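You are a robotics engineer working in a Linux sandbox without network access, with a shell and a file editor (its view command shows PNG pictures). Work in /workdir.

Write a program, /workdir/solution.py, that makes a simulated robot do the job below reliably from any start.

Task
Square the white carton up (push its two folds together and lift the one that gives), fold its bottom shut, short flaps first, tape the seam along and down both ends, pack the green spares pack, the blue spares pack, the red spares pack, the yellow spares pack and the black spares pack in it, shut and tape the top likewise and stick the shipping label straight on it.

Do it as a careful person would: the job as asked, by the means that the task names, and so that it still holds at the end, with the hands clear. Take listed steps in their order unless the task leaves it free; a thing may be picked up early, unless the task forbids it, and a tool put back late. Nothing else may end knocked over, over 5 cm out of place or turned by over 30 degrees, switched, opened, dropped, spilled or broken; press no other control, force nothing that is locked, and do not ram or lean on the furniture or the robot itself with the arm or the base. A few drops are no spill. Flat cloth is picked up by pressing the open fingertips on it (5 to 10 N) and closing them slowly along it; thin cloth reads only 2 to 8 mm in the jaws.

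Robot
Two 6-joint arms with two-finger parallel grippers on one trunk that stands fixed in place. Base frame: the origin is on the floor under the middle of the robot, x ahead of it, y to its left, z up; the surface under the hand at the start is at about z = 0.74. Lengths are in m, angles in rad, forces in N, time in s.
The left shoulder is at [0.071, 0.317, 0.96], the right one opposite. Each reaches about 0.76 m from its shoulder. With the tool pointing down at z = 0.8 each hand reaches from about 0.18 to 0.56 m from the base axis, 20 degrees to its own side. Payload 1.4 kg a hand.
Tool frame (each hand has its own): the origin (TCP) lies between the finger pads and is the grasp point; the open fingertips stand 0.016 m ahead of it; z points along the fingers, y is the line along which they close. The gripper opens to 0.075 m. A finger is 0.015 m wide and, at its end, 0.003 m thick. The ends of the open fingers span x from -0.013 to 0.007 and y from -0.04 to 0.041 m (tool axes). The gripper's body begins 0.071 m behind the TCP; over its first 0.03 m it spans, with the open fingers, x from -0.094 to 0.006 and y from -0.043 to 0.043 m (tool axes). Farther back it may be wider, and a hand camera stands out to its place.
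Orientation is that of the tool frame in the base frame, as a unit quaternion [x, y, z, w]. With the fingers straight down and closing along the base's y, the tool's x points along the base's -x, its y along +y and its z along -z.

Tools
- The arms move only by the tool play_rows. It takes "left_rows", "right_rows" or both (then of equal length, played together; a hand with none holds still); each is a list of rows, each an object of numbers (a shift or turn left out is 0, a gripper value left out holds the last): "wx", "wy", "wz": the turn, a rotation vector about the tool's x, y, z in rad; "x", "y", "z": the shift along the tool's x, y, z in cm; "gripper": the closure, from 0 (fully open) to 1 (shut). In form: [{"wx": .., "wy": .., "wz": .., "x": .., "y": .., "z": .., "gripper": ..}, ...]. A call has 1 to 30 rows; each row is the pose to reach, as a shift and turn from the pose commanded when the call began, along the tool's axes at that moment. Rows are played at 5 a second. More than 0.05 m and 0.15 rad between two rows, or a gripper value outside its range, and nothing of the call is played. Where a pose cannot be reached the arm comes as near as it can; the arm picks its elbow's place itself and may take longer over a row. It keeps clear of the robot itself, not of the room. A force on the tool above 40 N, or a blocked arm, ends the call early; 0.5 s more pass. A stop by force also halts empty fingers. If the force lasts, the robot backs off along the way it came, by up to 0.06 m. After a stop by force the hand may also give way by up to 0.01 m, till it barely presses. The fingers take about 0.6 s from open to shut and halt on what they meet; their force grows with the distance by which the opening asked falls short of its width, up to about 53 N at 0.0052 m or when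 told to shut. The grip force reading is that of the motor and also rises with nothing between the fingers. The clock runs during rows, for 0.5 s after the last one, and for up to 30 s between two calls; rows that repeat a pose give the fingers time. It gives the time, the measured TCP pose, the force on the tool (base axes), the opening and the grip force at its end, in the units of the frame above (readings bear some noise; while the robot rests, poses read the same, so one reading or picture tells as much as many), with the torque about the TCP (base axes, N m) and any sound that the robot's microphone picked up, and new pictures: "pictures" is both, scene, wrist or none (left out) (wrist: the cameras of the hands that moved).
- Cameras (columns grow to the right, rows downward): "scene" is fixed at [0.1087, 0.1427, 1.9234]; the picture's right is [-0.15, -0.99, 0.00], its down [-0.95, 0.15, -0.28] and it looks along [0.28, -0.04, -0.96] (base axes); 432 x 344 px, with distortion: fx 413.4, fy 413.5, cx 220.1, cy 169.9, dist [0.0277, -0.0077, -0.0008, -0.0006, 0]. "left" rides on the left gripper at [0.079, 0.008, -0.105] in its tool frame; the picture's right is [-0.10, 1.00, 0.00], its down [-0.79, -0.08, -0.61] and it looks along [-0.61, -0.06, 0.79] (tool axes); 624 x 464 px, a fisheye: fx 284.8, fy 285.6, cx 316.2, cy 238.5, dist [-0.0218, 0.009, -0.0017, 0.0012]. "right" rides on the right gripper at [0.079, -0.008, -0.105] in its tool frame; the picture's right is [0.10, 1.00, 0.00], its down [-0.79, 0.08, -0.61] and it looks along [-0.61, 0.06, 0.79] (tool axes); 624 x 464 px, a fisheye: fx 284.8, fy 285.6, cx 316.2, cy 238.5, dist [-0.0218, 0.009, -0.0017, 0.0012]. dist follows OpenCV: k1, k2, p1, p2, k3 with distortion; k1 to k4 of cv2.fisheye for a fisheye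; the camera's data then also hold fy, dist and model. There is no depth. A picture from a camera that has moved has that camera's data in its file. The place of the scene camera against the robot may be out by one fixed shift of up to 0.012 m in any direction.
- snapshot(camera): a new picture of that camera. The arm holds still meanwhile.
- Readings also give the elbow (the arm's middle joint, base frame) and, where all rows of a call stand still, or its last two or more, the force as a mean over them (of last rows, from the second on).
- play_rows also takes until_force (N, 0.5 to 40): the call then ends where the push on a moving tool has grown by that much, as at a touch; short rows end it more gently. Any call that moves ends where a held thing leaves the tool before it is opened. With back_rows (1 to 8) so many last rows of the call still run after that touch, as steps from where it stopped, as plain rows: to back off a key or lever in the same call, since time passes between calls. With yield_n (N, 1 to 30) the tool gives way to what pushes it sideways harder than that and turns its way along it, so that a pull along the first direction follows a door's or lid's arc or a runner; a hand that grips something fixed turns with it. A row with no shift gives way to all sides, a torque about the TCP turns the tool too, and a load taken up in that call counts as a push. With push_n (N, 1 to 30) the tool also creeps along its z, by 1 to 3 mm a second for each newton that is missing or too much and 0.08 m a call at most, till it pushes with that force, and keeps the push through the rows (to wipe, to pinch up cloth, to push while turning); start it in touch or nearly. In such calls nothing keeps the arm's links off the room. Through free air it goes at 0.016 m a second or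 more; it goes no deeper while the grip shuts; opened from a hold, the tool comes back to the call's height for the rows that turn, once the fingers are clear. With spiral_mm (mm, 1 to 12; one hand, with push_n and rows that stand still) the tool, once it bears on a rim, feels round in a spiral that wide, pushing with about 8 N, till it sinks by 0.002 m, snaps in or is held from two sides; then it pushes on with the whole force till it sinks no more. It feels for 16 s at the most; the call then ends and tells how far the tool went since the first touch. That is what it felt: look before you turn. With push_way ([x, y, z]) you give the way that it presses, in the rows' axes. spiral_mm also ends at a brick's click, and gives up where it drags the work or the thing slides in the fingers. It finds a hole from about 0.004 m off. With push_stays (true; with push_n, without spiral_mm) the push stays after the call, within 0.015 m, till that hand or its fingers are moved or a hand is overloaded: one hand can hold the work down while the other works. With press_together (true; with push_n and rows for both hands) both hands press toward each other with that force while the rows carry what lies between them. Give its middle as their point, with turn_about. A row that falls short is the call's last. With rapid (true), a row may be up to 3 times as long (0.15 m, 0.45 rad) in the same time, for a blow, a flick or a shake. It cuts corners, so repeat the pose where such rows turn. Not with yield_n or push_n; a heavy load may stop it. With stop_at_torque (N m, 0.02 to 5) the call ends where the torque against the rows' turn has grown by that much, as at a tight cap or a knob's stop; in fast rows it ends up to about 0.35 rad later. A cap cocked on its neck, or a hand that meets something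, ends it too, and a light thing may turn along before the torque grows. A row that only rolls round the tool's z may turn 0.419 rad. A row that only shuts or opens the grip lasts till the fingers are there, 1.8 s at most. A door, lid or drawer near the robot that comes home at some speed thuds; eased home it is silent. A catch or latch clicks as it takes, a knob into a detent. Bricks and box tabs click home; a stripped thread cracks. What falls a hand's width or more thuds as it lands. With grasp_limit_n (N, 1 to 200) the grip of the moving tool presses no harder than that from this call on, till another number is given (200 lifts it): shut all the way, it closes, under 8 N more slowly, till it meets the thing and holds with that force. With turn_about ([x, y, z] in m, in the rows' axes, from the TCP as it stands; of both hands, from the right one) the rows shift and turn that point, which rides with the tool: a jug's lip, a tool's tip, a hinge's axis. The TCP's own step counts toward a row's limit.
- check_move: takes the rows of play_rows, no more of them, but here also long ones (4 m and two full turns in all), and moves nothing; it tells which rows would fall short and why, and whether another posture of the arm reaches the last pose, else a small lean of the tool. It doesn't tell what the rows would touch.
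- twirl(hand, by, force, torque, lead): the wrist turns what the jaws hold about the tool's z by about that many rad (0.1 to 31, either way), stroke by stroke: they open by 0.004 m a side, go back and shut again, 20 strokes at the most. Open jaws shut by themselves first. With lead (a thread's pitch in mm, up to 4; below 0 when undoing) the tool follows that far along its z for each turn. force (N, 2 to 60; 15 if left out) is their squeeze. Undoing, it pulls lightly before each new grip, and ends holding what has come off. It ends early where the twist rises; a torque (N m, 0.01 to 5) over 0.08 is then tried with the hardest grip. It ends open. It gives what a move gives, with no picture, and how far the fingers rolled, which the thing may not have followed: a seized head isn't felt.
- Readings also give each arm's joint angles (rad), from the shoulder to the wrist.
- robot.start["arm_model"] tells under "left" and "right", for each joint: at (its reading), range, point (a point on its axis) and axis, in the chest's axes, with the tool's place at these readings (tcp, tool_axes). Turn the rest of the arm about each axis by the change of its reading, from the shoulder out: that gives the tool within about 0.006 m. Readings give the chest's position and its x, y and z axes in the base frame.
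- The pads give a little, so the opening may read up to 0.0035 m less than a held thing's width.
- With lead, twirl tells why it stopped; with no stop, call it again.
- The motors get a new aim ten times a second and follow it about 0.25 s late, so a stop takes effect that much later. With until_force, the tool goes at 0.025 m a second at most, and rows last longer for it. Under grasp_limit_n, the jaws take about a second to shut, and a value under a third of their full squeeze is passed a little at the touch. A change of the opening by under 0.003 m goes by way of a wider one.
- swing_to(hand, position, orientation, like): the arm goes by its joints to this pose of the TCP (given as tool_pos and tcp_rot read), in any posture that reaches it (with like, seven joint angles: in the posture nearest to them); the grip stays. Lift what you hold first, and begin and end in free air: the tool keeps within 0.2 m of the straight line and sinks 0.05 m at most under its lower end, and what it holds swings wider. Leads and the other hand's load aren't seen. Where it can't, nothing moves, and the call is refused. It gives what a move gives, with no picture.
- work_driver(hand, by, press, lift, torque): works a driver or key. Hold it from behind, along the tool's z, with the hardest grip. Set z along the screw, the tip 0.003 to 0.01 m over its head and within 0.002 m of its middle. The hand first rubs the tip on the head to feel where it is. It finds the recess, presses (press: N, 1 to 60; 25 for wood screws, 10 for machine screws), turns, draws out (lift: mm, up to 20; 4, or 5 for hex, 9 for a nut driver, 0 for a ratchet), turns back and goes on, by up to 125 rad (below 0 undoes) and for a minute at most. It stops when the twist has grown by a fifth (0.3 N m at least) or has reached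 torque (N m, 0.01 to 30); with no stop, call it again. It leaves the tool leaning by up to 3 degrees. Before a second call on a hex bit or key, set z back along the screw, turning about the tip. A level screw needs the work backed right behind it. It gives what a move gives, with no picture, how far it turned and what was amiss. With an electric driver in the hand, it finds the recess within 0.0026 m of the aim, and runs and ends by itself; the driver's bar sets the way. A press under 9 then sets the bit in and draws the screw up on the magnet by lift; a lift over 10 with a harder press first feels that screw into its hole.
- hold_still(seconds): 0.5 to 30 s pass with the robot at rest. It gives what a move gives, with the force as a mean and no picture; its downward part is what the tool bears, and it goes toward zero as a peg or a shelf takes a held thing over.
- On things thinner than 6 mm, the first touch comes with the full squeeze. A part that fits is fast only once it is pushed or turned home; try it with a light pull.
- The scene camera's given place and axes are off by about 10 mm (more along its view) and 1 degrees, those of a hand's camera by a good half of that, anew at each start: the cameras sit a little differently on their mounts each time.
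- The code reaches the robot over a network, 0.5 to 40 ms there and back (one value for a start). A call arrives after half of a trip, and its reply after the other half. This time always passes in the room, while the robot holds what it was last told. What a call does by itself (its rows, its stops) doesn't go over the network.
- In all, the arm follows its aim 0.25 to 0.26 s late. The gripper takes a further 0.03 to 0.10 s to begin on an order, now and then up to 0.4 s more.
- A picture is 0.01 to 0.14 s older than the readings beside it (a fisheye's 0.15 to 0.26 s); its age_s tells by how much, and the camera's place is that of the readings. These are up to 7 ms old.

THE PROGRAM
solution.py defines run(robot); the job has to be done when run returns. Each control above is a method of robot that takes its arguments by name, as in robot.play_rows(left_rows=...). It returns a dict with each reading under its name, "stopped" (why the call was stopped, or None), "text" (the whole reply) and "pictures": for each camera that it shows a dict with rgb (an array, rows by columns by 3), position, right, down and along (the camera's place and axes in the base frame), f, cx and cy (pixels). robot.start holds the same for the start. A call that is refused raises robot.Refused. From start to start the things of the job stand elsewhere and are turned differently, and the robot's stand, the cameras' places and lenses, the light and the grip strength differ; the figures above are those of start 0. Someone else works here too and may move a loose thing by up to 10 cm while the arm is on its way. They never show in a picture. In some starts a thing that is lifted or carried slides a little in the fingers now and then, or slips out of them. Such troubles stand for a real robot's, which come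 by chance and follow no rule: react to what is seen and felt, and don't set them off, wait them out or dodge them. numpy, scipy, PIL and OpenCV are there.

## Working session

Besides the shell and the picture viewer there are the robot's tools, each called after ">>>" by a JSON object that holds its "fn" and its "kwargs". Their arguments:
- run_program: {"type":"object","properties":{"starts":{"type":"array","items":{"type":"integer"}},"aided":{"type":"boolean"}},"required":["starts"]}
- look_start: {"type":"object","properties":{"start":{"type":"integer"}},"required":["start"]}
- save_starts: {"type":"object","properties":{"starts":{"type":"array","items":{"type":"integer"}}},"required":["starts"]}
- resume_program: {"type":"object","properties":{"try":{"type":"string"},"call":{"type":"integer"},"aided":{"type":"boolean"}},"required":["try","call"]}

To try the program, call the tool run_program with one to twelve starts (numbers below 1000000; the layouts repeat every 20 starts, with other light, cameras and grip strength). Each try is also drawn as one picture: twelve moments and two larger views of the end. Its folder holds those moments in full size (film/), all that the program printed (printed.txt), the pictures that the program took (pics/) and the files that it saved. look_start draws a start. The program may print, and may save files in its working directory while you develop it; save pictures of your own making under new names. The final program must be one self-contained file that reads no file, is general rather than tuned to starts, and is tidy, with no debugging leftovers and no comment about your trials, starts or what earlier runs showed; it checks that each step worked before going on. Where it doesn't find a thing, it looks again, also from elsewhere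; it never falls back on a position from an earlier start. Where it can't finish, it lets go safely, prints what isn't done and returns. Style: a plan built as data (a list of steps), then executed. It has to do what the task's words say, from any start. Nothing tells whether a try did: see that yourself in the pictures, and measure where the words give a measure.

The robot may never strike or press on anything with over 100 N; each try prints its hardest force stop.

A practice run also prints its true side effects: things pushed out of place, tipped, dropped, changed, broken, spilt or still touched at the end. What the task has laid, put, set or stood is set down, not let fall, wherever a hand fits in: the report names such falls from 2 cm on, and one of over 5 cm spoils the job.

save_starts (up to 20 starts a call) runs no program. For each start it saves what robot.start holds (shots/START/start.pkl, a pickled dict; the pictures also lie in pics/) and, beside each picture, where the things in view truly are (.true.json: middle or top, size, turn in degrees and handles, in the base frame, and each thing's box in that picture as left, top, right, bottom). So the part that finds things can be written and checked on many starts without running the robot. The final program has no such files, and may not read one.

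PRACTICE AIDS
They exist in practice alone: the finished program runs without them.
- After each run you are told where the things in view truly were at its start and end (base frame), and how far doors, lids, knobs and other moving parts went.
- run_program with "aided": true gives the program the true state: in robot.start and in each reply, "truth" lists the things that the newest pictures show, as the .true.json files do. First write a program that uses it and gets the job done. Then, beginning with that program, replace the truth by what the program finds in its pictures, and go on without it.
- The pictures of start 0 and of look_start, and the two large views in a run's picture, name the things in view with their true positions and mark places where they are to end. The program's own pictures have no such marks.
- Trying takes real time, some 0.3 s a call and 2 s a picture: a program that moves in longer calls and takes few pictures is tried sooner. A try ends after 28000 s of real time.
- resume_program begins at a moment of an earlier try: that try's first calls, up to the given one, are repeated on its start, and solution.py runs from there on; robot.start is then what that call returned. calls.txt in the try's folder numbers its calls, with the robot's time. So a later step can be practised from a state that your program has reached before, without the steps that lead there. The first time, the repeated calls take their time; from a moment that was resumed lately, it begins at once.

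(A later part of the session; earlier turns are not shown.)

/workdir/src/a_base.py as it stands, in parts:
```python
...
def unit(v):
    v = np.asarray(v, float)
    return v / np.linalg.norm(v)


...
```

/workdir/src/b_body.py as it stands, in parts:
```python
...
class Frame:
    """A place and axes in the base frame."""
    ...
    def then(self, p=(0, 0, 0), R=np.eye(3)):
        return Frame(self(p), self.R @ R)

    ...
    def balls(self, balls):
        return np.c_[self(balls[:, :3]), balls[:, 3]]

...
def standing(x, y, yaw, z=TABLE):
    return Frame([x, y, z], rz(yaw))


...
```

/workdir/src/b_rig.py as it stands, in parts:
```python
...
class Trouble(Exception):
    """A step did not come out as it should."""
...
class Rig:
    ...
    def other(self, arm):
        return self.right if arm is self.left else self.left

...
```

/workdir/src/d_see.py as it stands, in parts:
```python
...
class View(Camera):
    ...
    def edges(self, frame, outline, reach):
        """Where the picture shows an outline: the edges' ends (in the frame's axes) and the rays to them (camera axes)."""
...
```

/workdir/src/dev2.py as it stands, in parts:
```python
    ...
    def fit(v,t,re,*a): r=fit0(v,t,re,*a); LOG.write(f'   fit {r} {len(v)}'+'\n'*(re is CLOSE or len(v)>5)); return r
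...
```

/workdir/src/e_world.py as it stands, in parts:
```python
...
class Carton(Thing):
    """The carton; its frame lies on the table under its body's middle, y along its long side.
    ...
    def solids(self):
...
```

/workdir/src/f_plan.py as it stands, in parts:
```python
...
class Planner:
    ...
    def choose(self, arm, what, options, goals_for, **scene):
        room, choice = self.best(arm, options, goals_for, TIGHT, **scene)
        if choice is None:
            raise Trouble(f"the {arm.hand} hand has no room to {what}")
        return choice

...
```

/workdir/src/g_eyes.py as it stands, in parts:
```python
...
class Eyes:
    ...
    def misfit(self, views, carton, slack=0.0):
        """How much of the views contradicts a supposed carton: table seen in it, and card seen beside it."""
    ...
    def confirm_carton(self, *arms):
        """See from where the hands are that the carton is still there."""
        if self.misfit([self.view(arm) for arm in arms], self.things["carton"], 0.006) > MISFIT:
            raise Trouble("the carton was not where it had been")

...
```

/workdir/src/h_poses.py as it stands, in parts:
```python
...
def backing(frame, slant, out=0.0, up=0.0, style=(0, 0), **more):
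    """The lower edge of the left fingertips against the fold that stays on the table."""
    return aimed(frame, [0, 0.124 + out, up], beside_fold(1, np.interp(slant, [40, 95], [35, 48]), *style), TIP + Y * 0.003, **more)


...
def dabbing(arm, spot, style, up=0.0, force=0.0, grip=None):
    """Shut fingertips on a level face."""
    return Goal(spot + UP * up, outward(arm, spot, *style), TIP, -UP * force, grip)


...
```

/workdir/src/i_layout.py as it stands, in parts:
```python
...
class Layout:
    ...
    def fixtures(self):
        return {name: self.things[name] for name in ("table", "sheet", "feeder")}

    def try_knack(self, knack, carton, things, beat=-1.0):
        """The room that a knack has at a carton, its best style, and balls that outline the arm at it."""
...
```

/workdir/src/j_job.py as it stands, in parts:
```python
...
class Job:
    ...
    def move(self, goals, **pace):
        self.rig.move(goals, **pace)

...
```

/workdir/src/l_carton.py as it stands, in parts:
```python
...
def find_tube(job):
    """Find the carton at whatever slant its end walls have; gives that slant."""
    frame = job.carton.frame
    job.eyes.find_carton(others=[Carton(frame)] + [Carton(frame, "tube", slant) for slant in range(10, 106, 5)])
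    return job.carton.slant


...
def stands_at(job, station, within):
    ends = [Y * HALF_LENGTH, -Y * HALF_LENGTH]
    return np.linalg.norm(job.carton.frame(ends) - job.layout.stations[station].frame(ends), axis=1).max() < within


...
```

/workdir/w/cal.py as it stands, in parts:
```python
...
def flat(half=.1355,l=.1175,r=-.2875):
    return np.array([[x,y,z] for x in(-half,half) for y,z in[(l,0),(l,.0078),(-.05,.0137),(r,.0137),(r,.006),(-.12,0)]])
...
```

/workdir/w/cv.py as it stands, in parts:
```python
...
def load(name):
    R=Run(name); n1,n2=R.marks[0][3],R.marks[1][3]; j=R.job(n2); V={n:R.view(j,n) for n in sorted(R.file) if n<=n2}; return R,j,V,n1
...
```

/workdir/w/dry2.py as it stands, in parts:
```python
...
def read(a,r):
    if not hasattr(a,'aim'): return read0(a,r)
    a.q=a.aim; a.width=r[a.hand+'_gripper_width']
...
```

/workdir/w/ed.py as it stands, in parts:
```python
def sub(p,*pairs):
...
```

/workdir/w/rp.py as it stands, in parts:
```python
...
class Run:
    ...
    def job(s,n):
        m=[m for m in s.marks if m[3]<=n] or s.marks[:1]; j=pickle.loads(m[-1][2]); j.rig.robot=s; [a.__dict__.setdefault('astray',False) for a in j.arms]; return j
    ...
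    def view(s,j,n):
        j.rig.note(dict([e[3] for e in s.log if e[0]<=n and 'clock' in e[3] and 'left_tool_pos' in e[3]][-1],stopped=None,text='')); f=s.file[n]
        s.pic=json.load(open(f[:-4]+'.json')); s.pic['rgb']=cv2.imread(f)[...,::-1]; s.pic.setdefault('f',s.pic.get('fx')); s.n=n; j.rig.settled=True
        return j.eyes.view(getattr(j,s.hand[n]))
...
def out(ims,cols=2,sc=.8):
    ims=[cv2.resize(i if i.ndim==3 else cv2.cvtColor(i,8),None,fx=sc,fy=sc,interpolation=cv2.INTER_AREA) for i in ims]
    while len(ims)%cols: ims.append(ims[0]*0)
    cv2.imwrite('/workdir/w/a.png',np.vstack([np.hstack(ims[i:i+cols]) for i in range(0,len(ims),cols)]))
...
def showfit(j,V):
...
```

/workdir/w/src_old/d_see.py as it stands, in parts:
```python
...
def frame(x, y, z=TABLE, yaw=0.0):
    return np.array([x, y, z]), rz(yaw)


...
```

```bash
cd /workdir; sed -n '/^class Carton/,$p' src/e_world.py; grep -n "^HALF_\|^FLAT\|^TABLE_SIZE" src/e_world.py; cat w/dry2.py
```

```text
class Carton(Thing):
    """The carton; its frame lies on the table under its body's middle, y along its long side.

    Its stance is flat, tube (lying, both ends open), on flaps (bottom up), on side (bottom shut) or upright; slant is
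    the angle between its walls; flaps holds the angles, in degrees, of the flaps that are uppermost.
    """

    def __init__(self, frame, stance="flat", slant=90, shut=0):
        self.frame, self.stance, self.slant = frame, stance, 2 if stance == "flat" else slant
        self.flaps = dict.fromkeys(FLAP_WAYS, shut) if stance in ("on flaps", "upright") else {}
        self.hollow = False

    def but(self, **changes):
        other = deepcopy(self)
        vars(other).update(changes)
        return other

    @property
    def solids(self):
        if self.stance == "flat":
            return [np.array([[x, y, z] for x in (-HALF_TUBE, HALF_TUBE) for y, z in FLAT_SECTION])]
        if self.stance in ("tube", "on side"):
            ends = -HALF_TUBE, HALF_TUBE if self.stance == "tube" else HALF_DEPTH + SKIN
            wall = rx(rad(90 - self.slant))[:, 2]
            return [np.array([[x, y, 0] + wall * (z + HALF_WIDTH + SKIN) for x in ends for z, y in SECTION])]
        return [np.array([self.skew[:, 0] * x + [0, y, z] for x, y in SECTION for z in (0, self.top.p[2] - TABLE + SKIN)])]

    @property
    def skew(self):
        """How the end walls of the standing carton are turned out of square."""
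        return rz(rad(self.slant - 90))

    @property
    def outlines(self):
        looks = ("card", "not card") if self.stance == "flat" else ("wall", "table")
        return [(np.vstack(self.solids + [self.frame.local(flap) for flap in self.raised()]), *looks)]

    @property
    def middle(self):
        return self.frame.then(UP * {"on flaps": HALF_TUBE + 0.0005, "upright": HALF_DEPTH + SKIN}.get(self.stance, HALF_WIDTH + SKIN))

    @property
    def top(self):
        """A frame between the hinges of the upper long flaps."""
        return self.middle.then(UP * HALF_DEPTH)

    def flap_boxes(self):
        boxes = []
        for name, angle in self.flaps.items():
            way = FLAP_WAYS[name]
            out, half = (HALF_WIDTH, HALF_LENGTH) if way[0] else (HALF_LENGTH, HALF_WIDTH)
            place, facing = (self.skew @ way * out, way) if way[0] else (way * out + UP * SHORT_HINGE, self.skew @ way)
            hinge = self.top.then(place, axes(UP, facing) @ ry(-rad(angle)))
            boxes.append(hinge.box((2 * SKIN, 2 * half - 0.01, FLAP), UP * FLAP / 2))
        return boxes

    def raised(self):
        """The corners of the flaps that stand straight up."""
        return [corners_of(box) for box, angle in zip(self.flap_boxes(), self.flaps.values()) if angle == 0]

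    def boxes(self):
        if not self.hollow:
            return super().boxes() + self.flap_boxes()
        height = self.top.p[2] - TABLE + FLAP
        return [self.frame.box(np.where(way, 0.02, [0.2, 0.27, height]), way * [HALF_WIDTH + 0.008, HALF_LENGTH + 0.008, 0] + UP * height / 2)
                for way in FLAP_WAYS.values()]


FLAT_MIDDLE = (LEFT_FOLD + RIGHT_FOLD) / 2
FLAT_PATTERN = [("card", 0.01, patch(0.133, 0.2, rim=0.04)), ("not card", 0.0, patch(0.16, 0.227, rim=0.022))]
3:HALF_WIDTH, HALF_LENGTH, HALF_DEPTH, FLAP, SKIN = 0.087, 0.122, 0.0505, 0.085, 0.002
4:HALF_TUBE = HALF_DEPTH + FLAP
12:TABLE_SIZE = np.array([0.7, 1.2])
134:FLAT_SECTION = [(LEFT_FOLD, 0), (LEFT_FOLD, 0.0078), (-0.05, 0.0137), (RIGHT_FOLD, 0.0137), (RIGHT_FOLD, 0.006), (-0.12, 0)]
206:FLAT_MIDDLE = (LEFT_FOLD + RIGHT_FOLD) / 2
207:FLAT_PATTERN = [("card", 0.01, patch(0.133, 0.2, rim=0.04)), ("not card", 0.0, patch(0.16, 0.227, rim=0.022))]
"""dry run of the whole plan on surveyed layouts: dry2.py [-v] layouts..."""
import sys; sys.path[:0]=['/workdir/src','/workdir/w']
import os; os.environ['OMP_NUM_THREADS']=os.environ['OPENBLAS_NUM_THREADS']='1'
from dev2 import *
class Echo:
    class Refused(Exception): pass
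    def __init__(s,start): s.start=start; s.r=dict(start); s.n=0
    def play_rows(s,**kw):
        for h in SIDE:
            for w in kw.get(h+'_rows',[]):
                rows=kw[h+'_rows']
                if 'gripper' in w:
                    t=[f.f_locals['thing'].width for f,_ in traceback.walk_stack(sys._getframe()) if f.f_code.co_name=='take']
                    s.r[h+'_gripper_width']=max(opening(w['gripper']),t[0] if t else .002)
        s.r['clock']+=len(rows)/5+.5; s.n+=1; return dict(s.r,stopped=None,heard='rip, snap')
    def swing_to(s,**k): return dict(s.r,stopped=None)
    def hold_still(s,seconds): s.r["clock"]+=seconds; return dict(s.r,stopped=None)
def read(a,r):
    if not hasattr(a,'aim'): return read0(a,r)
    a.q=a.aim; a.width=r[a.hand+'_gripper_width']
read0=Arm.read; Arm.read=read
Eyes.view=lambda e,a:None; Eyes.spot=lambda *a,**k:20; g_eyes.overturned=lambda n:[]; Eyes.misfit=lambda *a:0; Eyes.match_carton=lambda e,v,c,s:(99+(c.slant=={2:2,25:25}.get(e.things['carton'].slant,90)),c)
for n,v in(('taped',1),('label_slant',0),('in_hand',None)): setattr(Eyes,n,lambda *a,v=v,**k:v)
play0=Rig.play
def play(g,paths,**k):
    P=J.planner
    for a,path in paths.items():
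        hard=TRUNK+[b for n,t in J.things.items() if n!='carton' and not(where().split(':')[0] in('take','put','draw_near','lay_label','stow') and np.linalg.norm(t.frame.p[:2]-path[-1].p[:2])<.07+.1*('draw' in where() or 'label' in where())) for b in t.boxes()]
        for i,G in list(enumerate(path))[::-2]:
            o=g.other(a); B=P.posed(a,G); C=Carton(J.carton.frame,J.carton.stance,shut=90) if 'carton' in J.things else None
            for kind,v,lim in(('m',a.margin(G),.04),('hit',box_gaps(B[2:],hard).min(),.008),('arms',ball_gaps(B,P.posed(o,paths[o][i] if o in paths else None)).min(),.006),('box',box_gaps(np.delete(B[:44],FINGERS,0)[2:],J.carton.boxes()).min() if where().split(':')[0] not in('tip_over','squeeze','stow','shift','unclamp','fold_short_flaps') else 1,.004),('table',(np.delete(B[:44],FINGERS,0)@[0,0,1,-1]).min()-TABLE,.008)):
                k_=(where(),a.hand[0]*(kind!='arms'),kind)
                if v<low.get(k_,lim): low[k_]=round(float(v),3)
    play0(g,paths,**k)
Rig.play=play
def setup(i):
    global J,low
    L=pickle.load(open('/workdir/w/layouts.pkl','rb'))[i]; E=Echo(pickle.load(open(f'/workdir/shots/{i}/start.pkl','rb'))); J=Job(E); low={}
    for n,p in L.items(): J.things[n]=t=Carton(None) if n=='carton' else make_pack(n) if n in PACKS else globals()['make_'+n](); t.frame=standing(*p)
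    J.gun_home=J.things['gun'].frame
    return J,E
def draw(J):
    im=np.full((450,750,3),255,np.uint8); px=lambda p:np.int32(np.c_[(.8-p[:,1])*500,(.95-p[:,0])*500])
    for b,c in zip(J.layout.reserved,px(J.layout.reserved)): cv2.circle(im,c.tolist(),int(b[3]*500),(230,230,230),-1)
    cv2.polylines(im,[cv2.convexHull(px(J.things['table'].frame(block([*TABLE_SIZE,0],[*TABLE_SIZE/2,0]))))],1,(0,150,0))
    col={'green':(0,160,0),'blue':(255,0,0),'red':(0,0,255),'yellow':(0,200,200),'gun':(0,100,255)}
    for n,t in J.things.items():
        for f,w in((t.frame,2),(J.first[n],1)):
            for s in (Carton(None) if n=='carton' and w==1 else t).solids: cv2.polylines(im,[cv2.convexHull(px(f(s)))],1,col.get(n,(0,0,0)),w)
    return im
def one(i):
    J,E=setup(i); o=f'{i}:'; t0=time.time(); J.first={n:t.frame for n,t in J.things.items()}; what='stations'; im=None
    try:
        J.rest(*J.arms); J.layout.choose_stations(); J.layout.choose_station('label',{'gun':J.things['gun']},[label_knack(J.things['feeder'])])
        for k,(what,action,*args) in list(enumerate(PLAN))[2:]:
            t=time.time(); c=E.r['clock']; action(J,*args)
            if '-v' in sys.argv or time.time()-t>15: o+=f' [{k} {time.time()-t:.0f}s sim {E.r["clock"]-c:.0f}]'
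            if action is make_room: im=draw(J); G=J.things['gun']; o+=' '.join(f'{n[0]}({c.frame.p[0]*100:.0f},{c.frame.p[1]*100:.0f},{np.degrees(c.frame.yaw):.0f})' for n,c in [*J.layout.stations.items(),('G',G)])+' spare %.3f'%J.layout.spare(G)
        o+=' DONE'
    except Exception as e: o+=f'\n   FAIL {what}: {e!r} '+str([f'{f.name}:{f.lineno}' for f in traceback.extract_tb(sys.exc_info()[2])][1:5])
    cv2.imwrite(f'/tmp/lay{i:02d}.png',draw(J) if im is None else im)
    return o+f' sim {E.r["clock"]:.0f} calls {E.n} cpu {time.time()-t0:.0f}\n   '+'; '.join(f'{" ".join(k)} {v}' for k,v in low.items())
if __name__=='__main__':
    from multiprocessing import Pool
    ids=[int(a) for a in sys.argv[1:] if a[0]!='-'] or sorted(pickle.load(open('/workdir/w/layouts.pkl','rb')))
    for r in Pool(2).imap(one,ids): print(r,flush=True)
```

```bash
cd /workdir; sed -n '/def misfit/,$p' src/g_eyes.py; grep -n "misfit\|TROUBLE\|^==" runs/094_start65/trace.txt | tail -22 | cut -c1-130 | head -14
```

```text
    def misfit(self, views, carton, slack=0.0):
        """How much of the views contradicts a supposed carton: table seen in it, and card seen beside it."""
        filled = [corners_of(box, 0.012 + slack) for name, thing in {**self.things, "carton": carton}.items() if name != "table" for box in thing.boxes()]
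        table_top = self.things["table"].frame(block([*(TABLE_SIZE - [0.14, 0.1]), 0], [*TABLE_SIZE / 2, 0]))
        body = carton.frame(carton.solids[0] - slack * np.sign(carton.solids[0] - carton.centre) * [1, 1, 0])
        wrong, area = 0, 2000
        for view in views:
            inside = view.within(body) & view.clear
            if carton.raised():
                inside &= ~view.cover(np.vstack(carton.raised()))
            beside = view.cover(table_top) & view.cover(carton.frame(resting((0.5, 0.7, 0.3)))) & ~view.cover(*filled) & view.clear
            tableness = view.maps["table"].astype(int) - view.maps["wall"]
            amiss = inside & (tableness > 100) | beside & (tableness < -150)
            wrong += np.sum(cv2.erode(amiss, np.ones((5, 5))))
            area += np.sum(inside)
        return wrong / area

    def match_carton(self, views, carton, shift):
        """How many points of a carton's outline match the views once it is fitted to them from beside its place, and that fit."""
        carton = carton.but(frame=carton.frame.then([*shift, 0]))
        matches = fit(views, [carton], WIDE)[0]
        return matches * (self.misfit(views, carton) < MISFIT), carton

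    def find_carton(self, arms=None, others=()):
        """Look at the carton from one side after another, till it is found as supposed or as one of the others; gives the views."""
        supposed = self.things["carton"]
        for distance, slope, swing in ((0.42, 55, 20), (0.46, 60, 45), (0.46, 65, -10)):
            views = self.look(arms or self.rig.arms, supposed.frame(supposed.centre * [1, 1, 0]), distance, slope, swing, 0.05)
            for shift in sorted(product((0, -0.08, 0.08), repeat=2), key=np.linalg.norm):
                matches, carton = max((self.match_carton(views, carton, shift) for carton in (supposed, *others)),
                                      key=lambda match: match[0] * (1.3 if match[1].stance == supposed.stance else 1))
                if matches >= 20 * len(views):
                    self.things["carton"] = carton
                    return views
        raise Trouble(f"the carton is not to be seen as it should be ({supposed.stance})")

    def confirm_carton(self, *arms):
        """See from where the hands are that the carton is still there."""
        if self.misfit([self.view(arm) for arm in arms], self.things["carton"], 0.006) > MISFIT:
            raise Trouble("the carton was not where it had been")

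    def taped(self, views):
        """The least share of the seam, and of a stretch down either end, that the views show covered with tape."""
        top, shares = self.things["carton"].top, []
        stretches = [(UP, grid([-0.006, 0.006], np.linspace(-0.115, 0.115, 47), SKIN))]
        stretches += [(way, grid([-0.006, 0.006], -np.linspace(0.008, 0.04, 9), way[1] * (HALF_LENGTH + SKIN))[..., [0, 2, 1]]) for way in (Y, -Y)]
        for normal, points in stretches:
            seen = np.array([view.shows("tape", top(points)) for view in views if (top.local(view.p) - points[0, 0]) @ normal > 0.03])
            seen = seen[np.isfinite(seen)]
            shares.append(np.mean(seen > 0.4) if len(seen) else 0)
        return min(shares)

    def label_slant(self, views):
        """The angle, in degrees, between the carton's edges and the lines of print on its top."""
        points = grid(np.arange(-0.08, 0.08, 0.001), np.arange(-0.11, 0.11, 0.001), SKIN)
        angles, sharpness, area = np.arange(-45, 45.0), 0, 0
        for view in views:
            light, clear = (view.sample(self.things["carton"].top(points), image) for image in (view.log[..., 0].copy(), view.clear))
            ink = points[(cv2.morphologyEx(light, cv2.MORPH_BLACKHAT, np.ones((11, 11))) > 0.18) & (clear > 0)]
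            lines = [np.histogram(ink @ rz(rad(angle))[:, 1], np.arange(-0.1505, 0.15, 0.002))[0] for angle in angles]
            sharpness, area = sharpness + np.sum(np.diff(lines) ** 2, axis=1), max(area, len(ink))
        if area < 400:
            raise Trouble("the label does not show on the carton")
        return angles[np.argmax(sharpness)]
353:== 15 pack the yellow spares pack  box(+3 +3 -0.2) lab(+2 -1 +0.5)bla(-0 +1 +0.1) gun(+4 +1 +0.4) bbf=90 btf=1 bw=91 fbf=90 ft
361:   fit [68.] 1   #366 misfit 0.000 upright 90 [0.446 0.085] 1.6
367:== 16 pack the black spares pack  box(+1 +4 +1.6) lab(+2 -1 +0.5) gun(+4 +1 +0.4) bbf=90 btf=1 bw=91 fbf=90 ftf=0 lbf=90 ltf=0
369:   #376 misfit 0.000 upright 90 [0.446 0.085] 1.6
376:   fit [116.] 2   #385 misfit 0.000 upright 90 [ 0.486 -0.099] -2.7
377:== 17 move the carton to where its top is shut  box(+1 -0 -1.7) lab(+2 -1 +0.5) gun(+4 +1 +0.4) btf=1 bw=91 lbf=90 ltf=0 lw=89
379:   #390 misfit 0.057 upright 90 [ 0.486 -0.099] -2.7
380:TROUBLE the carton was not where it had been
383:   fit [117.] 2   #396 misfit 0.000 upright 90 [ 0.486 -0.099] -2.2
385:   #401 misfit 0.051 upright 90 [ 0.486 -0.099] -2.2
386:TROUBLE the carton was not where it had been
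389:   fit [116.] 2   #407 misfit 0.000 upright 90 [ 0.486 -0.099] -2.4
391:   #412 misfit 0.058 upright 90 [ 0.486 -0.099] -2.4
392:TROUBLE the carton was not where it had been
```

```bash
cd /workdir/w; cat > q.py <<'E'
from rp import *
R=Run('094_start65'); j=R.job(389)
V=[R.view(j,n) for n in (389,390)]
print([j.eyes.misfit([v],j.carton,.006) for v in V], MISFIT)
out(showfit(j,V))
L=pickle.load(open('layouts.pkl','rb'))
for i in sorted(L):
    c=Carton(standing(*L[i]['carton'])); print(i,c.frame.p[:2].round(3),round(np.degrees(c.frame.yaw)),'near %.3f'%c.frame(c.solids[0])[:,0].min(),end='; ')
E
python q.py
```

```text
[np.float64(0.11145926589077887), np.float64(0.0)] 0.025
0 [0.363 0.151] 18 near 0.197; 1 [0.261 0.047] 1 near 0.124; 2 [0.317 0.276] 20 near 0.149; 3 [0.353 0.189] 0 near 0.217; 4 [0.398 0.089] 0 near 0.262; 5 [0.361 0.128] -12 near 0.168; 6 [0.395 0.211] 19 near 0.229; 7 [0.452 0.14 ] 2 near 0.313; 8 [0.503 0.19 ] 1 near 0.366; 9 [0.335 0.228] -2 near 0.189; 10 [0.381 0.075] -15 near 0.176; 11 [0.388 0.027] 15 near 0.227; 12 [0.445 0.035] -14 near 0.245; 13 [0.35  0.044] 19 near 0.183; 14 [0.398 0.046] 6 near 0.251; 15 [0.41  0.297] -1 near 0.270; 16 [0.476 0.16 ] 20 near 0.308; 17 [0.39  0.056] 9 near 0.238; 18 [0.348 0.089] 0 near 0.212; 
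```

View /workdir/w/a.png

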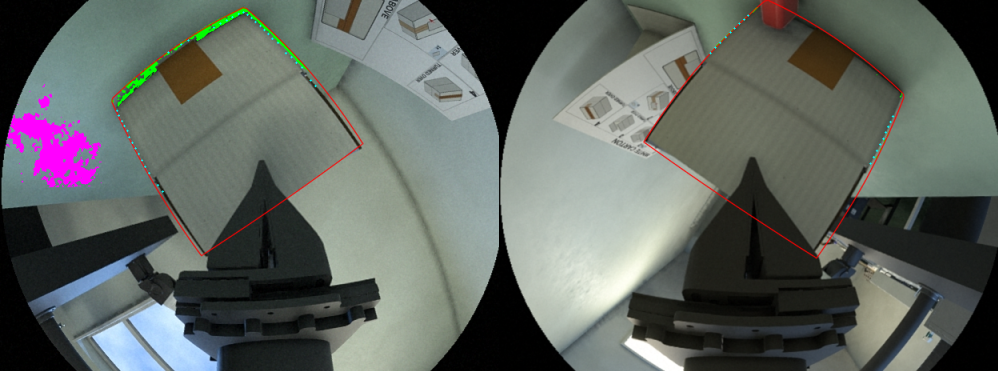

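```bash
cd /workdir/w; cat ed.py; sed -n '/^class Thing/,/^def make_pack/p' ../src/e_world.py | head -50; sed -n '/^def fit/,$p' ../src/d_see.py; grep -n "^WIDE\|^CLOSE" ../src/*.py; sed -n '/^class View/,/def pixels/p' ../src/d_see.py; sed -n '/    def view/,/def look/p' ../src/g_eyes.py
```

```text
def sub(p,*pairs):
    p='/workdir/src/'+p+'.py' if '/' not in p else p
    s=open(p).read()
    for a,b in zip(pairs[::2],pairs[1::2]):
        if '...' in a and a not in s:
            h,t=a.split('...'); assert s.count(h)==1,(p,h,s.count(h)); i=s.index(h); j=s.index(t,i+len(h))+len(t) if t else len(s); s=s[:i]+b+s[j:]
        else:
            assert s.count(a)==1,(p,a,s.count(a)); s=s.replace(a,b)
    open(p,'w').write(s)
class Thing:
    """Something that stands on the table.

    solids are the corners of the boxes that it fills; outlines are (corners, look inside, look outside) of convex parts
    whose edges show in pictures; pattern is (look, height, points) for what shows from above, at one of its yaws (degrees).
    A thing that gets carried has a width in the jaws, and a weight that acts at its middle.
    """

    def __init__(self, solids, outlines=(), pattern=(), yaws=(), width=0.0, weight=0.0, frame=None):
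        self.solids, self.outlines, self.pattern, self.yaws = solids, outlines, pattern, yaws
        self.width, self.weight, self.frame = width, weight, frame

    @property
    def centre(self):
        return np.vstack(self.solids).mean(0)

    @property
    def size(self):
        return np.ptp(np.vstack(self.solids), axis=0)

    def boxes(self):
        return [self.frame.box(np.ptp(part, axis=0), (part.max(0) + part.min(0)) / 2) for part in self.solids]

    def balls(self):
        """Balls, in its own axes, that outline it."""
        balls = []
        for part in self.solids:
            radius = np.clip(np.ptp(part, axis=0).min() / 2, 0.002, 0.016)
            steps = [np.linspace(a + radius, b - radius, 1 + int((b - a) / 0.033)) for a, b in zip(part.min(0), part.max(0))]
            balls += [[*middle, radius] for middle in product(*steps)]
        return np.array(balls)

    def moved(self, frame):
        return Thing(self.solids, self.outlines, frame=frame)


def make_pack(colour, face="label"):
def fit(views, things, reaches, extra=np.zeros(0), place_cameras=lambda extra: []):
    """Shift and turn things on the table, and with them any unknowns of the cameras, till their outlines match the views.

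    place_cameras applies those unknowns and gives how unlikely they are. The result is, for each thing, how many points
    of its outline match.
    """
    start = np.array([[*thing.frame.p[:2], thing.frame.yaw] for thing in things])
    levels = np.array([thing.frame.p[2] for thing in things])
    values = np.r_[start.ravel(), extra]
    for reach in reaches:
        found = [(i, k, *view.edges(thing.frame, outline, reach)) for i, view in enumerate(views) for k, thing in enumerate(things) for outline in thing.outlines]
        of_view, of_thing = (np.concatenate([np.full(len(item[3]), item[n]) for item in found]) for n in (0, 1))
        ends, rays = (np.concatenate([item[n] for item in found]) for n in (2, 3))

        def misses(values):
            x, y, yaw = values[:start.size].reshape(-1, 3)[of_thing].T[..., None]
            c, s = np.cos(yaw), np.sin(yaw)
            sight = np.stack([x + c * ends[..., 0] - s * ends[..., 1], y + s * ends[..., 0] + c * ends[..., 1], levels[of_thing, None] + ends[..., 2]], -1)
            sight -= np.array([view.p for view in views])[of_view, None]
            normal = np.cross(sight[:, 0], sight[:, 1])
            return 290 * np.einsum("ni,nij,nj->n", normal, np.array([view.R for view in views])[of_view], rays) / np.linalg.norm(normal, axis=1)

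        def residuals(values, weights):
            doubts = place_cameras(values[start.size:])
            return np.r_[weights * misses(values), doubts, ((values[:start.size].reshape(-1, 3) - start) / [0.03, 0.03, 0.3]).ravel()]

        for _ in range(4):
            weights = 0.5 / np.hypot(reach / 6, misses(values))
            r = residuals(values, weights)
            J = np.array([residuals(values + step, weights) - r for step in 1e-6 * np.eye(len(values))]).T / 1e-6
            values = values - np.linalg.solve(J.T @ J, J.T @ r)
            place_cameras(values[start.size:])
        for thing, place, level in zip(things, values[:start.size].reshape(-1, 3), levels):
            thing.frame = standing(*place, level)
    return np.bincount(of_thing, np.abs(misses(values)) < 2, len(things))
../src/g_eyes.py:6:WIDE, CLOSE = (40, 28, 18, 10, 6, 4), (12, 7, 4)
class View(Camera):
    """A hand's picture with maps (0 to 255) of what looks like bare table, white card and so on, and of what is not hidden."""

    def __init__(self, arm, picture, table):
        super().__init__(picture, *arm.camera(arm.q))
        self.arm, self.q = arm, arm.q
        self.log = log_colours(self.rgb, 0.7) - table
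        tint = cv2.GaussianBlur(self.log, (0, 0), 0.8)
        green, warm, light = tint @ GREENNESS, tint @ WARMTH, tint[..., 1]
        hue, depth, value = cv2.split(cv2.cvtColor(np.exp(self.log - CARD_TINT), cv2.COLOR_RGB2HSV))
        maps = {look: near(wrap(hue - middle, 360), width) * ramp(depth, 0.27, 0.42) * ramp(value, 0.1, 0.18) for look, (middle, width) in HUES.items()}
        maps["table"] = ramp(green, -0.06, -0.02) * ramp(green, 0.105, 0.06) * near(warm, 0.2) * near(light + 0.2, 0.9)
        maps["wall"] = ramp(green, 0.005, -0.025) * ramp(green, -0.2, -0.16) * near(warm, 0.5) * ramp(light, -0.85, -0.6)
        maps["card"] = near(green + 0.115, 0.085) * near(warm - 0.03, 0.25) * ramp(light, -0.5, -0.3)
        maps["black"] = ramp(value, 0.5, 0.35) * ramp(depth, 0.5, 0.35) * (1 - maps["table"])
        maps["pale"] = ramp(value, 0.5, 0.7) * ramp(depth, 0.4, 0.25) * (1 - maps["table"])
        self.maps = {look: np.uint8(255 * share) for look, share in maps.items()}
        self.maps.update({"not " + look: 255 - self.maps[look] for look in maps})
        self.green, self.clear = green, cv2.erode(np.uint8(self.rgb.max(2) > 7), np.ones((3, 3)))

    def cover(self, *bodies):
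        """A mask of the pixels that convex bodies, given by their corners, cover."""
        mask = np.zeros_like(self.clear)
        for corners in bodies:
            points = np.linspace(corners[:, None], corners, 9 if len(corners) < 50 else 4).reshape(-1, 3)
            sight = (points - self.p) @ self.R
            points = points[sight[:, 2] > 0.1 * np.linalg.norm(sight, axis=1)]
            if len(points) > 2:
                cv2.fillConvexPoly(mask, cv2.convexHull(self.pixels(points).astype(np.int32)), 1)
        return mask

    def hide(self, *bodies):
        self.clear &= ~self.cover(*bodies)

    def hide_balls(self, balls):
        for ball, distance in zip(balls, np.linalg.norm(balls[:, :3] - self.p, axis=1)):
            if (ball[:3] - self.p) @ self.R[:, 2] > 0.1 * distance:
                cv2.circle(self.clear, self.pixels(ball[:3]).astype(int).tolist(), int(self.f[0] * (ball[3] + 0.012) / distance), 0, -1)

    def shows(self, look, points):
        """How much each point of a grid looks like this (0 to 1), or nan where it is hidden."""
        return np.where(self.sample(points, self.clear), self.sample(points, self.maps[look]) / 255, np.nan)

    def silhouette(self, corners):
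        """The pairs of corners that bound a convex body in this picture."""
        d = corners - self.p
        d /= np.linalg.norm(d, axis=1)[:, None]
        d = d @ axes(d.sum(0), self.R[:, 0] + self.R[:, 1] * 0.01)
        hull = cv2.convexHull((1000 * d[:, :2] / np.maximum(d[:, 2:], 0.02)).astype(np.float32), returnPoints=False)[:, 0]
        return np.c_[hull, np.roll(hull, -1)]

    def within(self, corners):
        """A mask of the pixels inside a convex body's silhouette, which the lens bends."""
        ends = corners[self.silhouette(corners)]
        rim = self.pixels(np.linspace(ends[:, 0], ends[:, 1], 12, axis=1).reshape(-1, 3))
        return cv2.fillPoly(np.zeros_like(self.clear), [rim.astype(np.int32)], 1) & self.cover(corners)

    def edges(self, frame, outline, reach):
        """Where the picture shows an outline: the edges' ends (in the frame's axes) and the rays to them (camera axes)."""
        corners, inside, outside = outline
        ends = corners[self.silhouette(frame(corners))]
        counts = np.round(np.linalg.norm(ends[:, 1] - ends[:, 0], axis=1) / 0.008).astype(int)
        share = np.concatenate([(np.arange(n) + 1) / (n + 1) for n in counts])[:, None]
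        ends = np.repeat(ends, counts, axis=0)
        a, b = frame(ends[:, 0]), frame(ends[:, 1])
        uv = self.pixels(a + share * (b - a))
        along = self.pixels(a + (share + 1e-3) * (b - a)) - uv
        normal = along[:, ::-1] * [1, -1] / np.linalg.norm(along, axis=1)[:, None]
        steps = np.arange(-reach, reach + 1.0)

        def across(image, offset):
            at = (uv[:, None] + normal[:, None] * (steps + offset)[:, None]).astype(np.float32)
            return cv2.remap(image, at[..., 0], at[..., 1], cv2.INTER_LINEAR).astype(float)

        inner, outer = (np.array([sum(across(self.maps[look], side * k) for k in (2.5, 3.5, 5)) / 765 for look in (inside, outside)]) for side in (-1, 1))
        contrast = (inner[0] - outer[0] + outer[1] - inner[1]) / 2
        slope = np.linalg.norm(across(self.log, 0.7) - across(self.log, -0.7), axis=2)
        worth = (np.minimum(inner[0], outer[1]) > 0.45) * (contrast - 0.25) * np.sqrt(slope) * (1 - 0.3 * (steps / reach) ** 2) * across(self.clear, 0)
        if outside == "table":
            worth *= ramp(np.abs(sum(across(self.green, k) - across(self.green, -k) for k in (2.5, 4, 5.5))) / 3, 0.025, 0.06)
        row, best = np.arange(len(uv)), np.argmax(worth[:, 1:-1], 1) + 1
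        low, top, high = (slope[row, best + k] for k in (-1, 0, 1))
        found = (worth[row, best] > 0) & (top > 0.03)
        shift = steps[best] + np.clip(0.5 * (high - low) / np.maximum(2 * top - low - high, 1e-6), -1, 1)
        return ends[found], self.rays(uv + normal * shift[:, None])[found]


def search(views, pattern, low, high, yaws):
    """How well (0 to 1) the views show a pattern at the best place in an area, and that place."""
    pad = int(max(np.linalg.norm(points, axis=1).max() for *_, points in pattern) / CELL) + 2
    xs, ys = (a + CELL * np.arange(-pad, (b - a) / CELL + pad) for a, b in zip(low, high))
    layers = {}
    for height in {height for _, height, _ in pattern}:
        cells, looks = grid(xs, ys, TABLE + height), {look for look, level, _ in pattern if level == height}
        sums, weight = dict.fromkeys(looks, 0.003), 0.01
        for view in views:
            sight, uv = cells - view.p, view.pixels(cells).astype(np.float32)
            worth = cv2.remap(view.clear, uv, None, cv2.INTER_NEAREST) * np.minimum(0.285 * sight[..., 2] / np.sum(sight ** 2, -1), 1) ** 2
            sums = {look: sums[look] + worth / 255 * cv2.remap(view.maps[look], uv, None, cv2.INTER_LINEAR) for look in looks}
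            weight = weight + worth
        layers.update({(look, height): np.float32(sums[look] / weight) for look in looks})
    best = -1, None
    for yaw in yaws:
        match = 1
        for look, height, points in pattern:
            kernel = np.zeros((2 * pad + 1,) * 2, np.float32)
            np.add.at(kernel, tuple(np.round(points @ rz(yaw).T / CELL + pad).astype(int).T[:2]), 1 / len(points))
            match = match * np.maximum(cv2.matchTemplate(layers[look, height], kernel, cv2.TM_CCORR), 0) ** (1 / len(pattern))
        i, j = np.unravel_index(np.argmax(match), match.shape)
        if match[i, j] > best[0]:
            best = match[i, j], standing(xs[i + pad], ys[j + pad], yaw)
    return best


def fit(views, things, reaches, extra=np.zeros(0), place_cameras=lambda extra: []):
    """Shift and turn things on the table, and with them any unknowns of the cameras, till their outlines match the views.

    place_cameras applies those unknowns and gives how unlikely they are. The result is, for each thing, how many points
    of its outline match.
    """
    start = np.array([[*thing.frame.p[:2], thing.frame.yaw] for thing in things])
    levels = np.array([thing.frame.p[2] for thing in things])
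    values = np.r_[start.ravel(), extra]
    for reach in reaches:
        found = [(i, k, *view.edges(thing.frame, outline, reach)) for i, view in enumerate(views) for k, thing in enumerate(things) for outline in thing.outlines]
        of_view, of_thing = (np.concatenate([np.full(len(item[3]), item[n]) for item in found]) for n in (0, 1))
        ends, rays = (np.concatenate([item[n] for item in found]) for n in (2, 3))

        def misses(values):
            x, y, yaw = values[:start.size].reshape(-1, 3)[of_thing].T[..., None]
            c, s = np.cos(yaw), np.sin(yaw)
            sight = np.stack([x + c * ends[..., 0] - s * ends[..., 1], y + s * ends[..., 0] + c * ends[..., 1], levels[of_thing, None] + ends[..., 2]], -1)
            sight -= np.array([view.p for view in views])[of_view, None]
            normal = np.cross(sight[:, 0], sight[:, 1])
            return 290 * np.einsum("ni,nij,nj->n", normal, np.array([view.R for view in views])[of_view], rays) / np.linalg.norm(normal, axis=1)

        def residuals(values, weights):
            doubts = place_cameras(values[start.size:])
            return np.r_[weights * misses(values), doubts, ((values[:start.size].reshape(-1, 3) - start) / [0.03, 0.03, 0.3]).ravel()]

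        for _ in range(4):
            weights = 0.5 / np.hypot(reach / 6, misses(values))
            r = residuals(values, weights)
            J = np.array([residuals(values + step, weights) - r for step in 1e-6 * np.eye(len(values))]).T / 1e-6
            values = values - np.linalg.solve(J.T @ J, J.T @ r)
            place_cameras(values[start.size:])
        for thing, place, level in zip(things, values[:start.size].reshape(-1, 3), levels):
            thing.frame = standing(*place, level)
    return np.bincount(of_thing, np.abs(misses(values)) < 2, len(things))
    def view(self, arm):
        """A new picture by this hand, once it has come to rest, with the robot masked out."""
        self.rig.settle()
        picture = self.rig.robot.snapshot(camera=arm.hand)["pictures"][arm.hand]
        if arm not in self.table_colours:
            self.table_colours[arm] = table_colour(Camera(picture, *arm.camera(arm.q)))
        view = View(arm, picture, self.table_colours[arm])
        own, other = (self.planner.outline(each, each.q) for each in (arm, self.rig.other(arm)))
        view.hide_balls(np.r_[own[:7], other])
        view.hide(corners_of(TRUNK[0]))
        fingers = np.split(own[FINGERS], 2)
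        for part in (*fingers, np.r_[fingers[0][-3:], fingers[1][-3:], own[FINGERS.stop:][:6]]):
            view.hide((part[:, None, :3] + (part[:, None, 3:] + 0.002) * block(2)).reshape(-1, 3))
        return view

    def look(self, arms, target, distance=0.32, slope=55, swing=0, spread=0.0):
```

```bash
cd /workdir/w; cat > e5.py <<'E'
from ed import sub
sub('g_eyes','''        """See from where the hands are that the carton is still there."""...had been")''','''        """See from where the hands are that the carton is still there: by its colour or, where the table glares, by its edges."""
        carton, views = self.things["carton"], [self.view(arm) for arm in arms]
        if self.misfit(views, carton, 0.006) > MISFIT:
            seen = carton.but()
            if fit(views, [seen], WIDE)[0] < 15 * len(views) or carton.off(seen) > 0.012:
                raise Trouble("the carton was not where it had been")''')
sub('e_world','''    @property
    def solids(self):
        if self.stance == "flat":''','''    def off(self, other):
        """How far its ends are from those of another."""
        ends = [Y * HALF_LENGTH, -Y * HALF_LENGTH]
        return np.linalg.norm(self.frame(ends) - other.frame(ends), axis=1).max()

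    @property
    def solids(self):
        if self.stance == "flat":''')
sub('l_carton','''def stands_at(job, station, within):...< within
''','''def stands_at(job, station, within):
    return job.carton.off(job.layout.stations[station]) < within
''',
'''[backing(frame, slant, 0.008, 0, style, push=-UP * force) for force in (0, 6)]''','''[backing(frame, slant, 0.008, 0.003, style, push=-UP * force) for force in (0, 4, 8)]''',
'''def pry_open(job):''','''def draw_out(job, end):
    """Slide the flat carton to another place beneath the fingertips of both hands."""
    drag, ways = 2.5 * unit(end.frame.p - job.carton.frame.p), {}
    for arm, along in zip(job.arms, (0.09, -0.25)):
        spots = [carton.frame([0.035, along, 0.008]) for carton in (job.carton, end)]
        keys = lambda style: [dabbing(arm, spot, style, *key, grip=1) for spot in spots for key in ((0.04, 0), (0.003, 0), (0, 6))]
        over, down, start, away, up, stop = keys(*job.planner.choose(arm, "slide the flat carton", zip(DAB_STYLES), keys, touch=["carton"], width=0))
        ways[arm] = [over, down, start, start.but(push=start.push + drag), stop.but(push=stop.push + drag), stop, up, away]
    job.go({arm: way.pop(0) for arm, way in ways.items()})
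    job.eyes.confirm_carton(*job.arms)
    job.move(ways, speed=0.05)
    job.things["carton"] = end


def pry_open(job):''',
'''    first = find_tube(job)
    if first >= 15:
        return
''','''    first = find_tube(job)
    if first >= 15:
        return
    if prying_place(job.carton) is not job.carton:
        draw_out(job, prying_place(job.carton))
        first = find_tube(job)
''')
sub('i_layout','''class Layout:''','''def prying_place(flat):
    """The flat carton where it is opened: as it lies, or farther out if its flaps would rise against the robot's trunk."""
    nearest = flat.frame(flat.solids[0])[:, 0].min()
    return flat if nearest > 0.172 else Carton(Frame(flat.frame.p + X * (0.22 - nearest), flat.frame.R))


class Layout:''',
'''        flat = self.things["carton"]
        needed = [balls for knack in (BACK, PRY, LIFT_FOLD) for balls in self.try_knack(knack, flat, self.fixtures())[2]]
''','''        flat = prying_place(self.things["carton"])
        needed = [balls for knack in (BACK, PRY, LIFT_FOLD) for balls in self.try_knack(knack, flat, self.fixtures())[2]]
        needed.append(flat.frame.balls(flat.balls()))
''',
'''(65, 0, 0))],
             FOLD_STYLES)
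PRY''','''(65, 0, 0))],
             FOLD_STYLES, enough=0.012)
PRY''')
E
python e5.py; cat > q.py <<'E'
from rp import *
import re
from multiprocessing import Pool
def one(name):
    R=Run(name); tr=open(R.d+'/trace.txt').read(); o=[]
    for m in re.finditer(r'^   #(\d+) misfit (\S+) (on flaps|upright|flat|tube|on side) (\d+) \[ *(\S+) +(\S+?) *\] (\S+)',tr,re.M):
        n=int(m[1]); j=R.job(n); c=j.carton
        if c.stance!=m[3]: c=Carton(None,m[3],int(m[4]))
        c=c.but(frame=standing(float(m[5]),float(m[6]),rad(float(m[7]))),slant=int(m[4])); V=[R.view(j,k) for k in (n-1,n)]
        s=c.but(); k=fit(V,[s],WIDE)[0]; t=f'{m[3][:4]}:{k:.0f}/{c.off(s)*1000:.0f}'
        for d in ((.03,0),(-.03,0),(0,.03),(0,-.03),(.06,.06)):
            w=c.but(frame=c.frame.then([*d,0])); mf=j.eyes.misfit(V,w,.006); s=w.but(); k=fit(V,[s],WIDE)[0]
            if mf<=MISFIT: t+=f'c{d}'
            elif k>=30 and w.off(s)<=.012: t+=f'E{d}'
        o.append(t)
    return name+' '+' '.join(o[:12])
for r in Pool(2).map(one,['094_start%d'%k for k in (58,60,65,66)]): print(r)
E
python q.py
```

```text
094_start58 flat:171/4c(0.03, 0)c(-0.03, 0) tube:29/6c(0.03, 0)c(-0.03, 0)c(0, -0.03) tube:19/15c(0.03, 0)c(-0.03, 0) on f:23/15c(0.03, 0)c(-0.03, 0)c(0, 0.03)c(0, -0.03) on f:68/13c(0.03, 0) on f:77/7c(0, -0.03) on f:43/6c(0.03, 0) on s:30/17c(0.03, 0)c(-0.03, 0) upri:24/8c(0.03, 0)c(-0.03, 0)c(0, 0.03) upri:45/10 upri:43/9c(-0.03, 0)c(0, -0.03) upri:16/4c(0.03, 0)
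094_start60 flat:178/3c(0.03, 0)c(-0.03, 0) tube:27/35c(0.03, 0)c(-0.03, 0)c(0, -0.03) tube:21/18c(0.03, 0)c(-0.03, 0) on f:27/5c(0.03, 0)c(-0.03, 0) on f:64/11 on f:59/17 on f:55/2c(0.03, 0) on s:32/18c(0.03, 0)c(-0.03, 0) upri:27/3c(0.03, 0)c(-0.03, 0)c(0, 0.03) upri:46/7 upri:59/9c(0, -0.03) upri:23/5c(0.03, 0)
094_start65 flat:113/5c(0.03, 0)c(-0.03, 0)c(0, 0.03)c(0, -0.03) tube:81/12c(0.03, 0)c(-0.03, 0)c(0, -0.03) tube:24/16c(0.03, 0)c(-0.03, 0)c(0, 0.03) on f:25/5c(0.03, 0)c(-0.03, 0)c(0, -0.03) on f:67/12c(0, 0.03) on f:51/5c(-0.03, 0)c(0, 0.03)c(0, -0.03) on f:51/3c(0.03, 0)c(-0.03, 0)c(0, 0.03) on s:23/18c(0.03, 0)c(-0.03, 0)c(0, 0.03) upri:44/7c(0.03, 0)c(-0.03, 0)c(0, 0.03) upri:51/12 upri:44/11 upri:46/10
094_start66 flat:175/6c(0.03, 0)c(-0.03, 0) tube:78/6c(0.03, 0)c(-0.03, 0)c(0, -0.03) tube:32/14c(0.03, 0)c(-0.03, 0) on f:58/28c(0.03, 0)c(-0.03, 0)c(0, 0.03) on f:75/10 on f:92/4c(0, -0.03) on f:53/3c(0.03, 0) on s:35/18c(0.03, 0)c(-0.03, 0) upri:46/9c(0.03, 0)c(-0.03, 0)c(0, -0.03) upri:53/7 upri:68/5c(0, -0.03) upri:22/6
```

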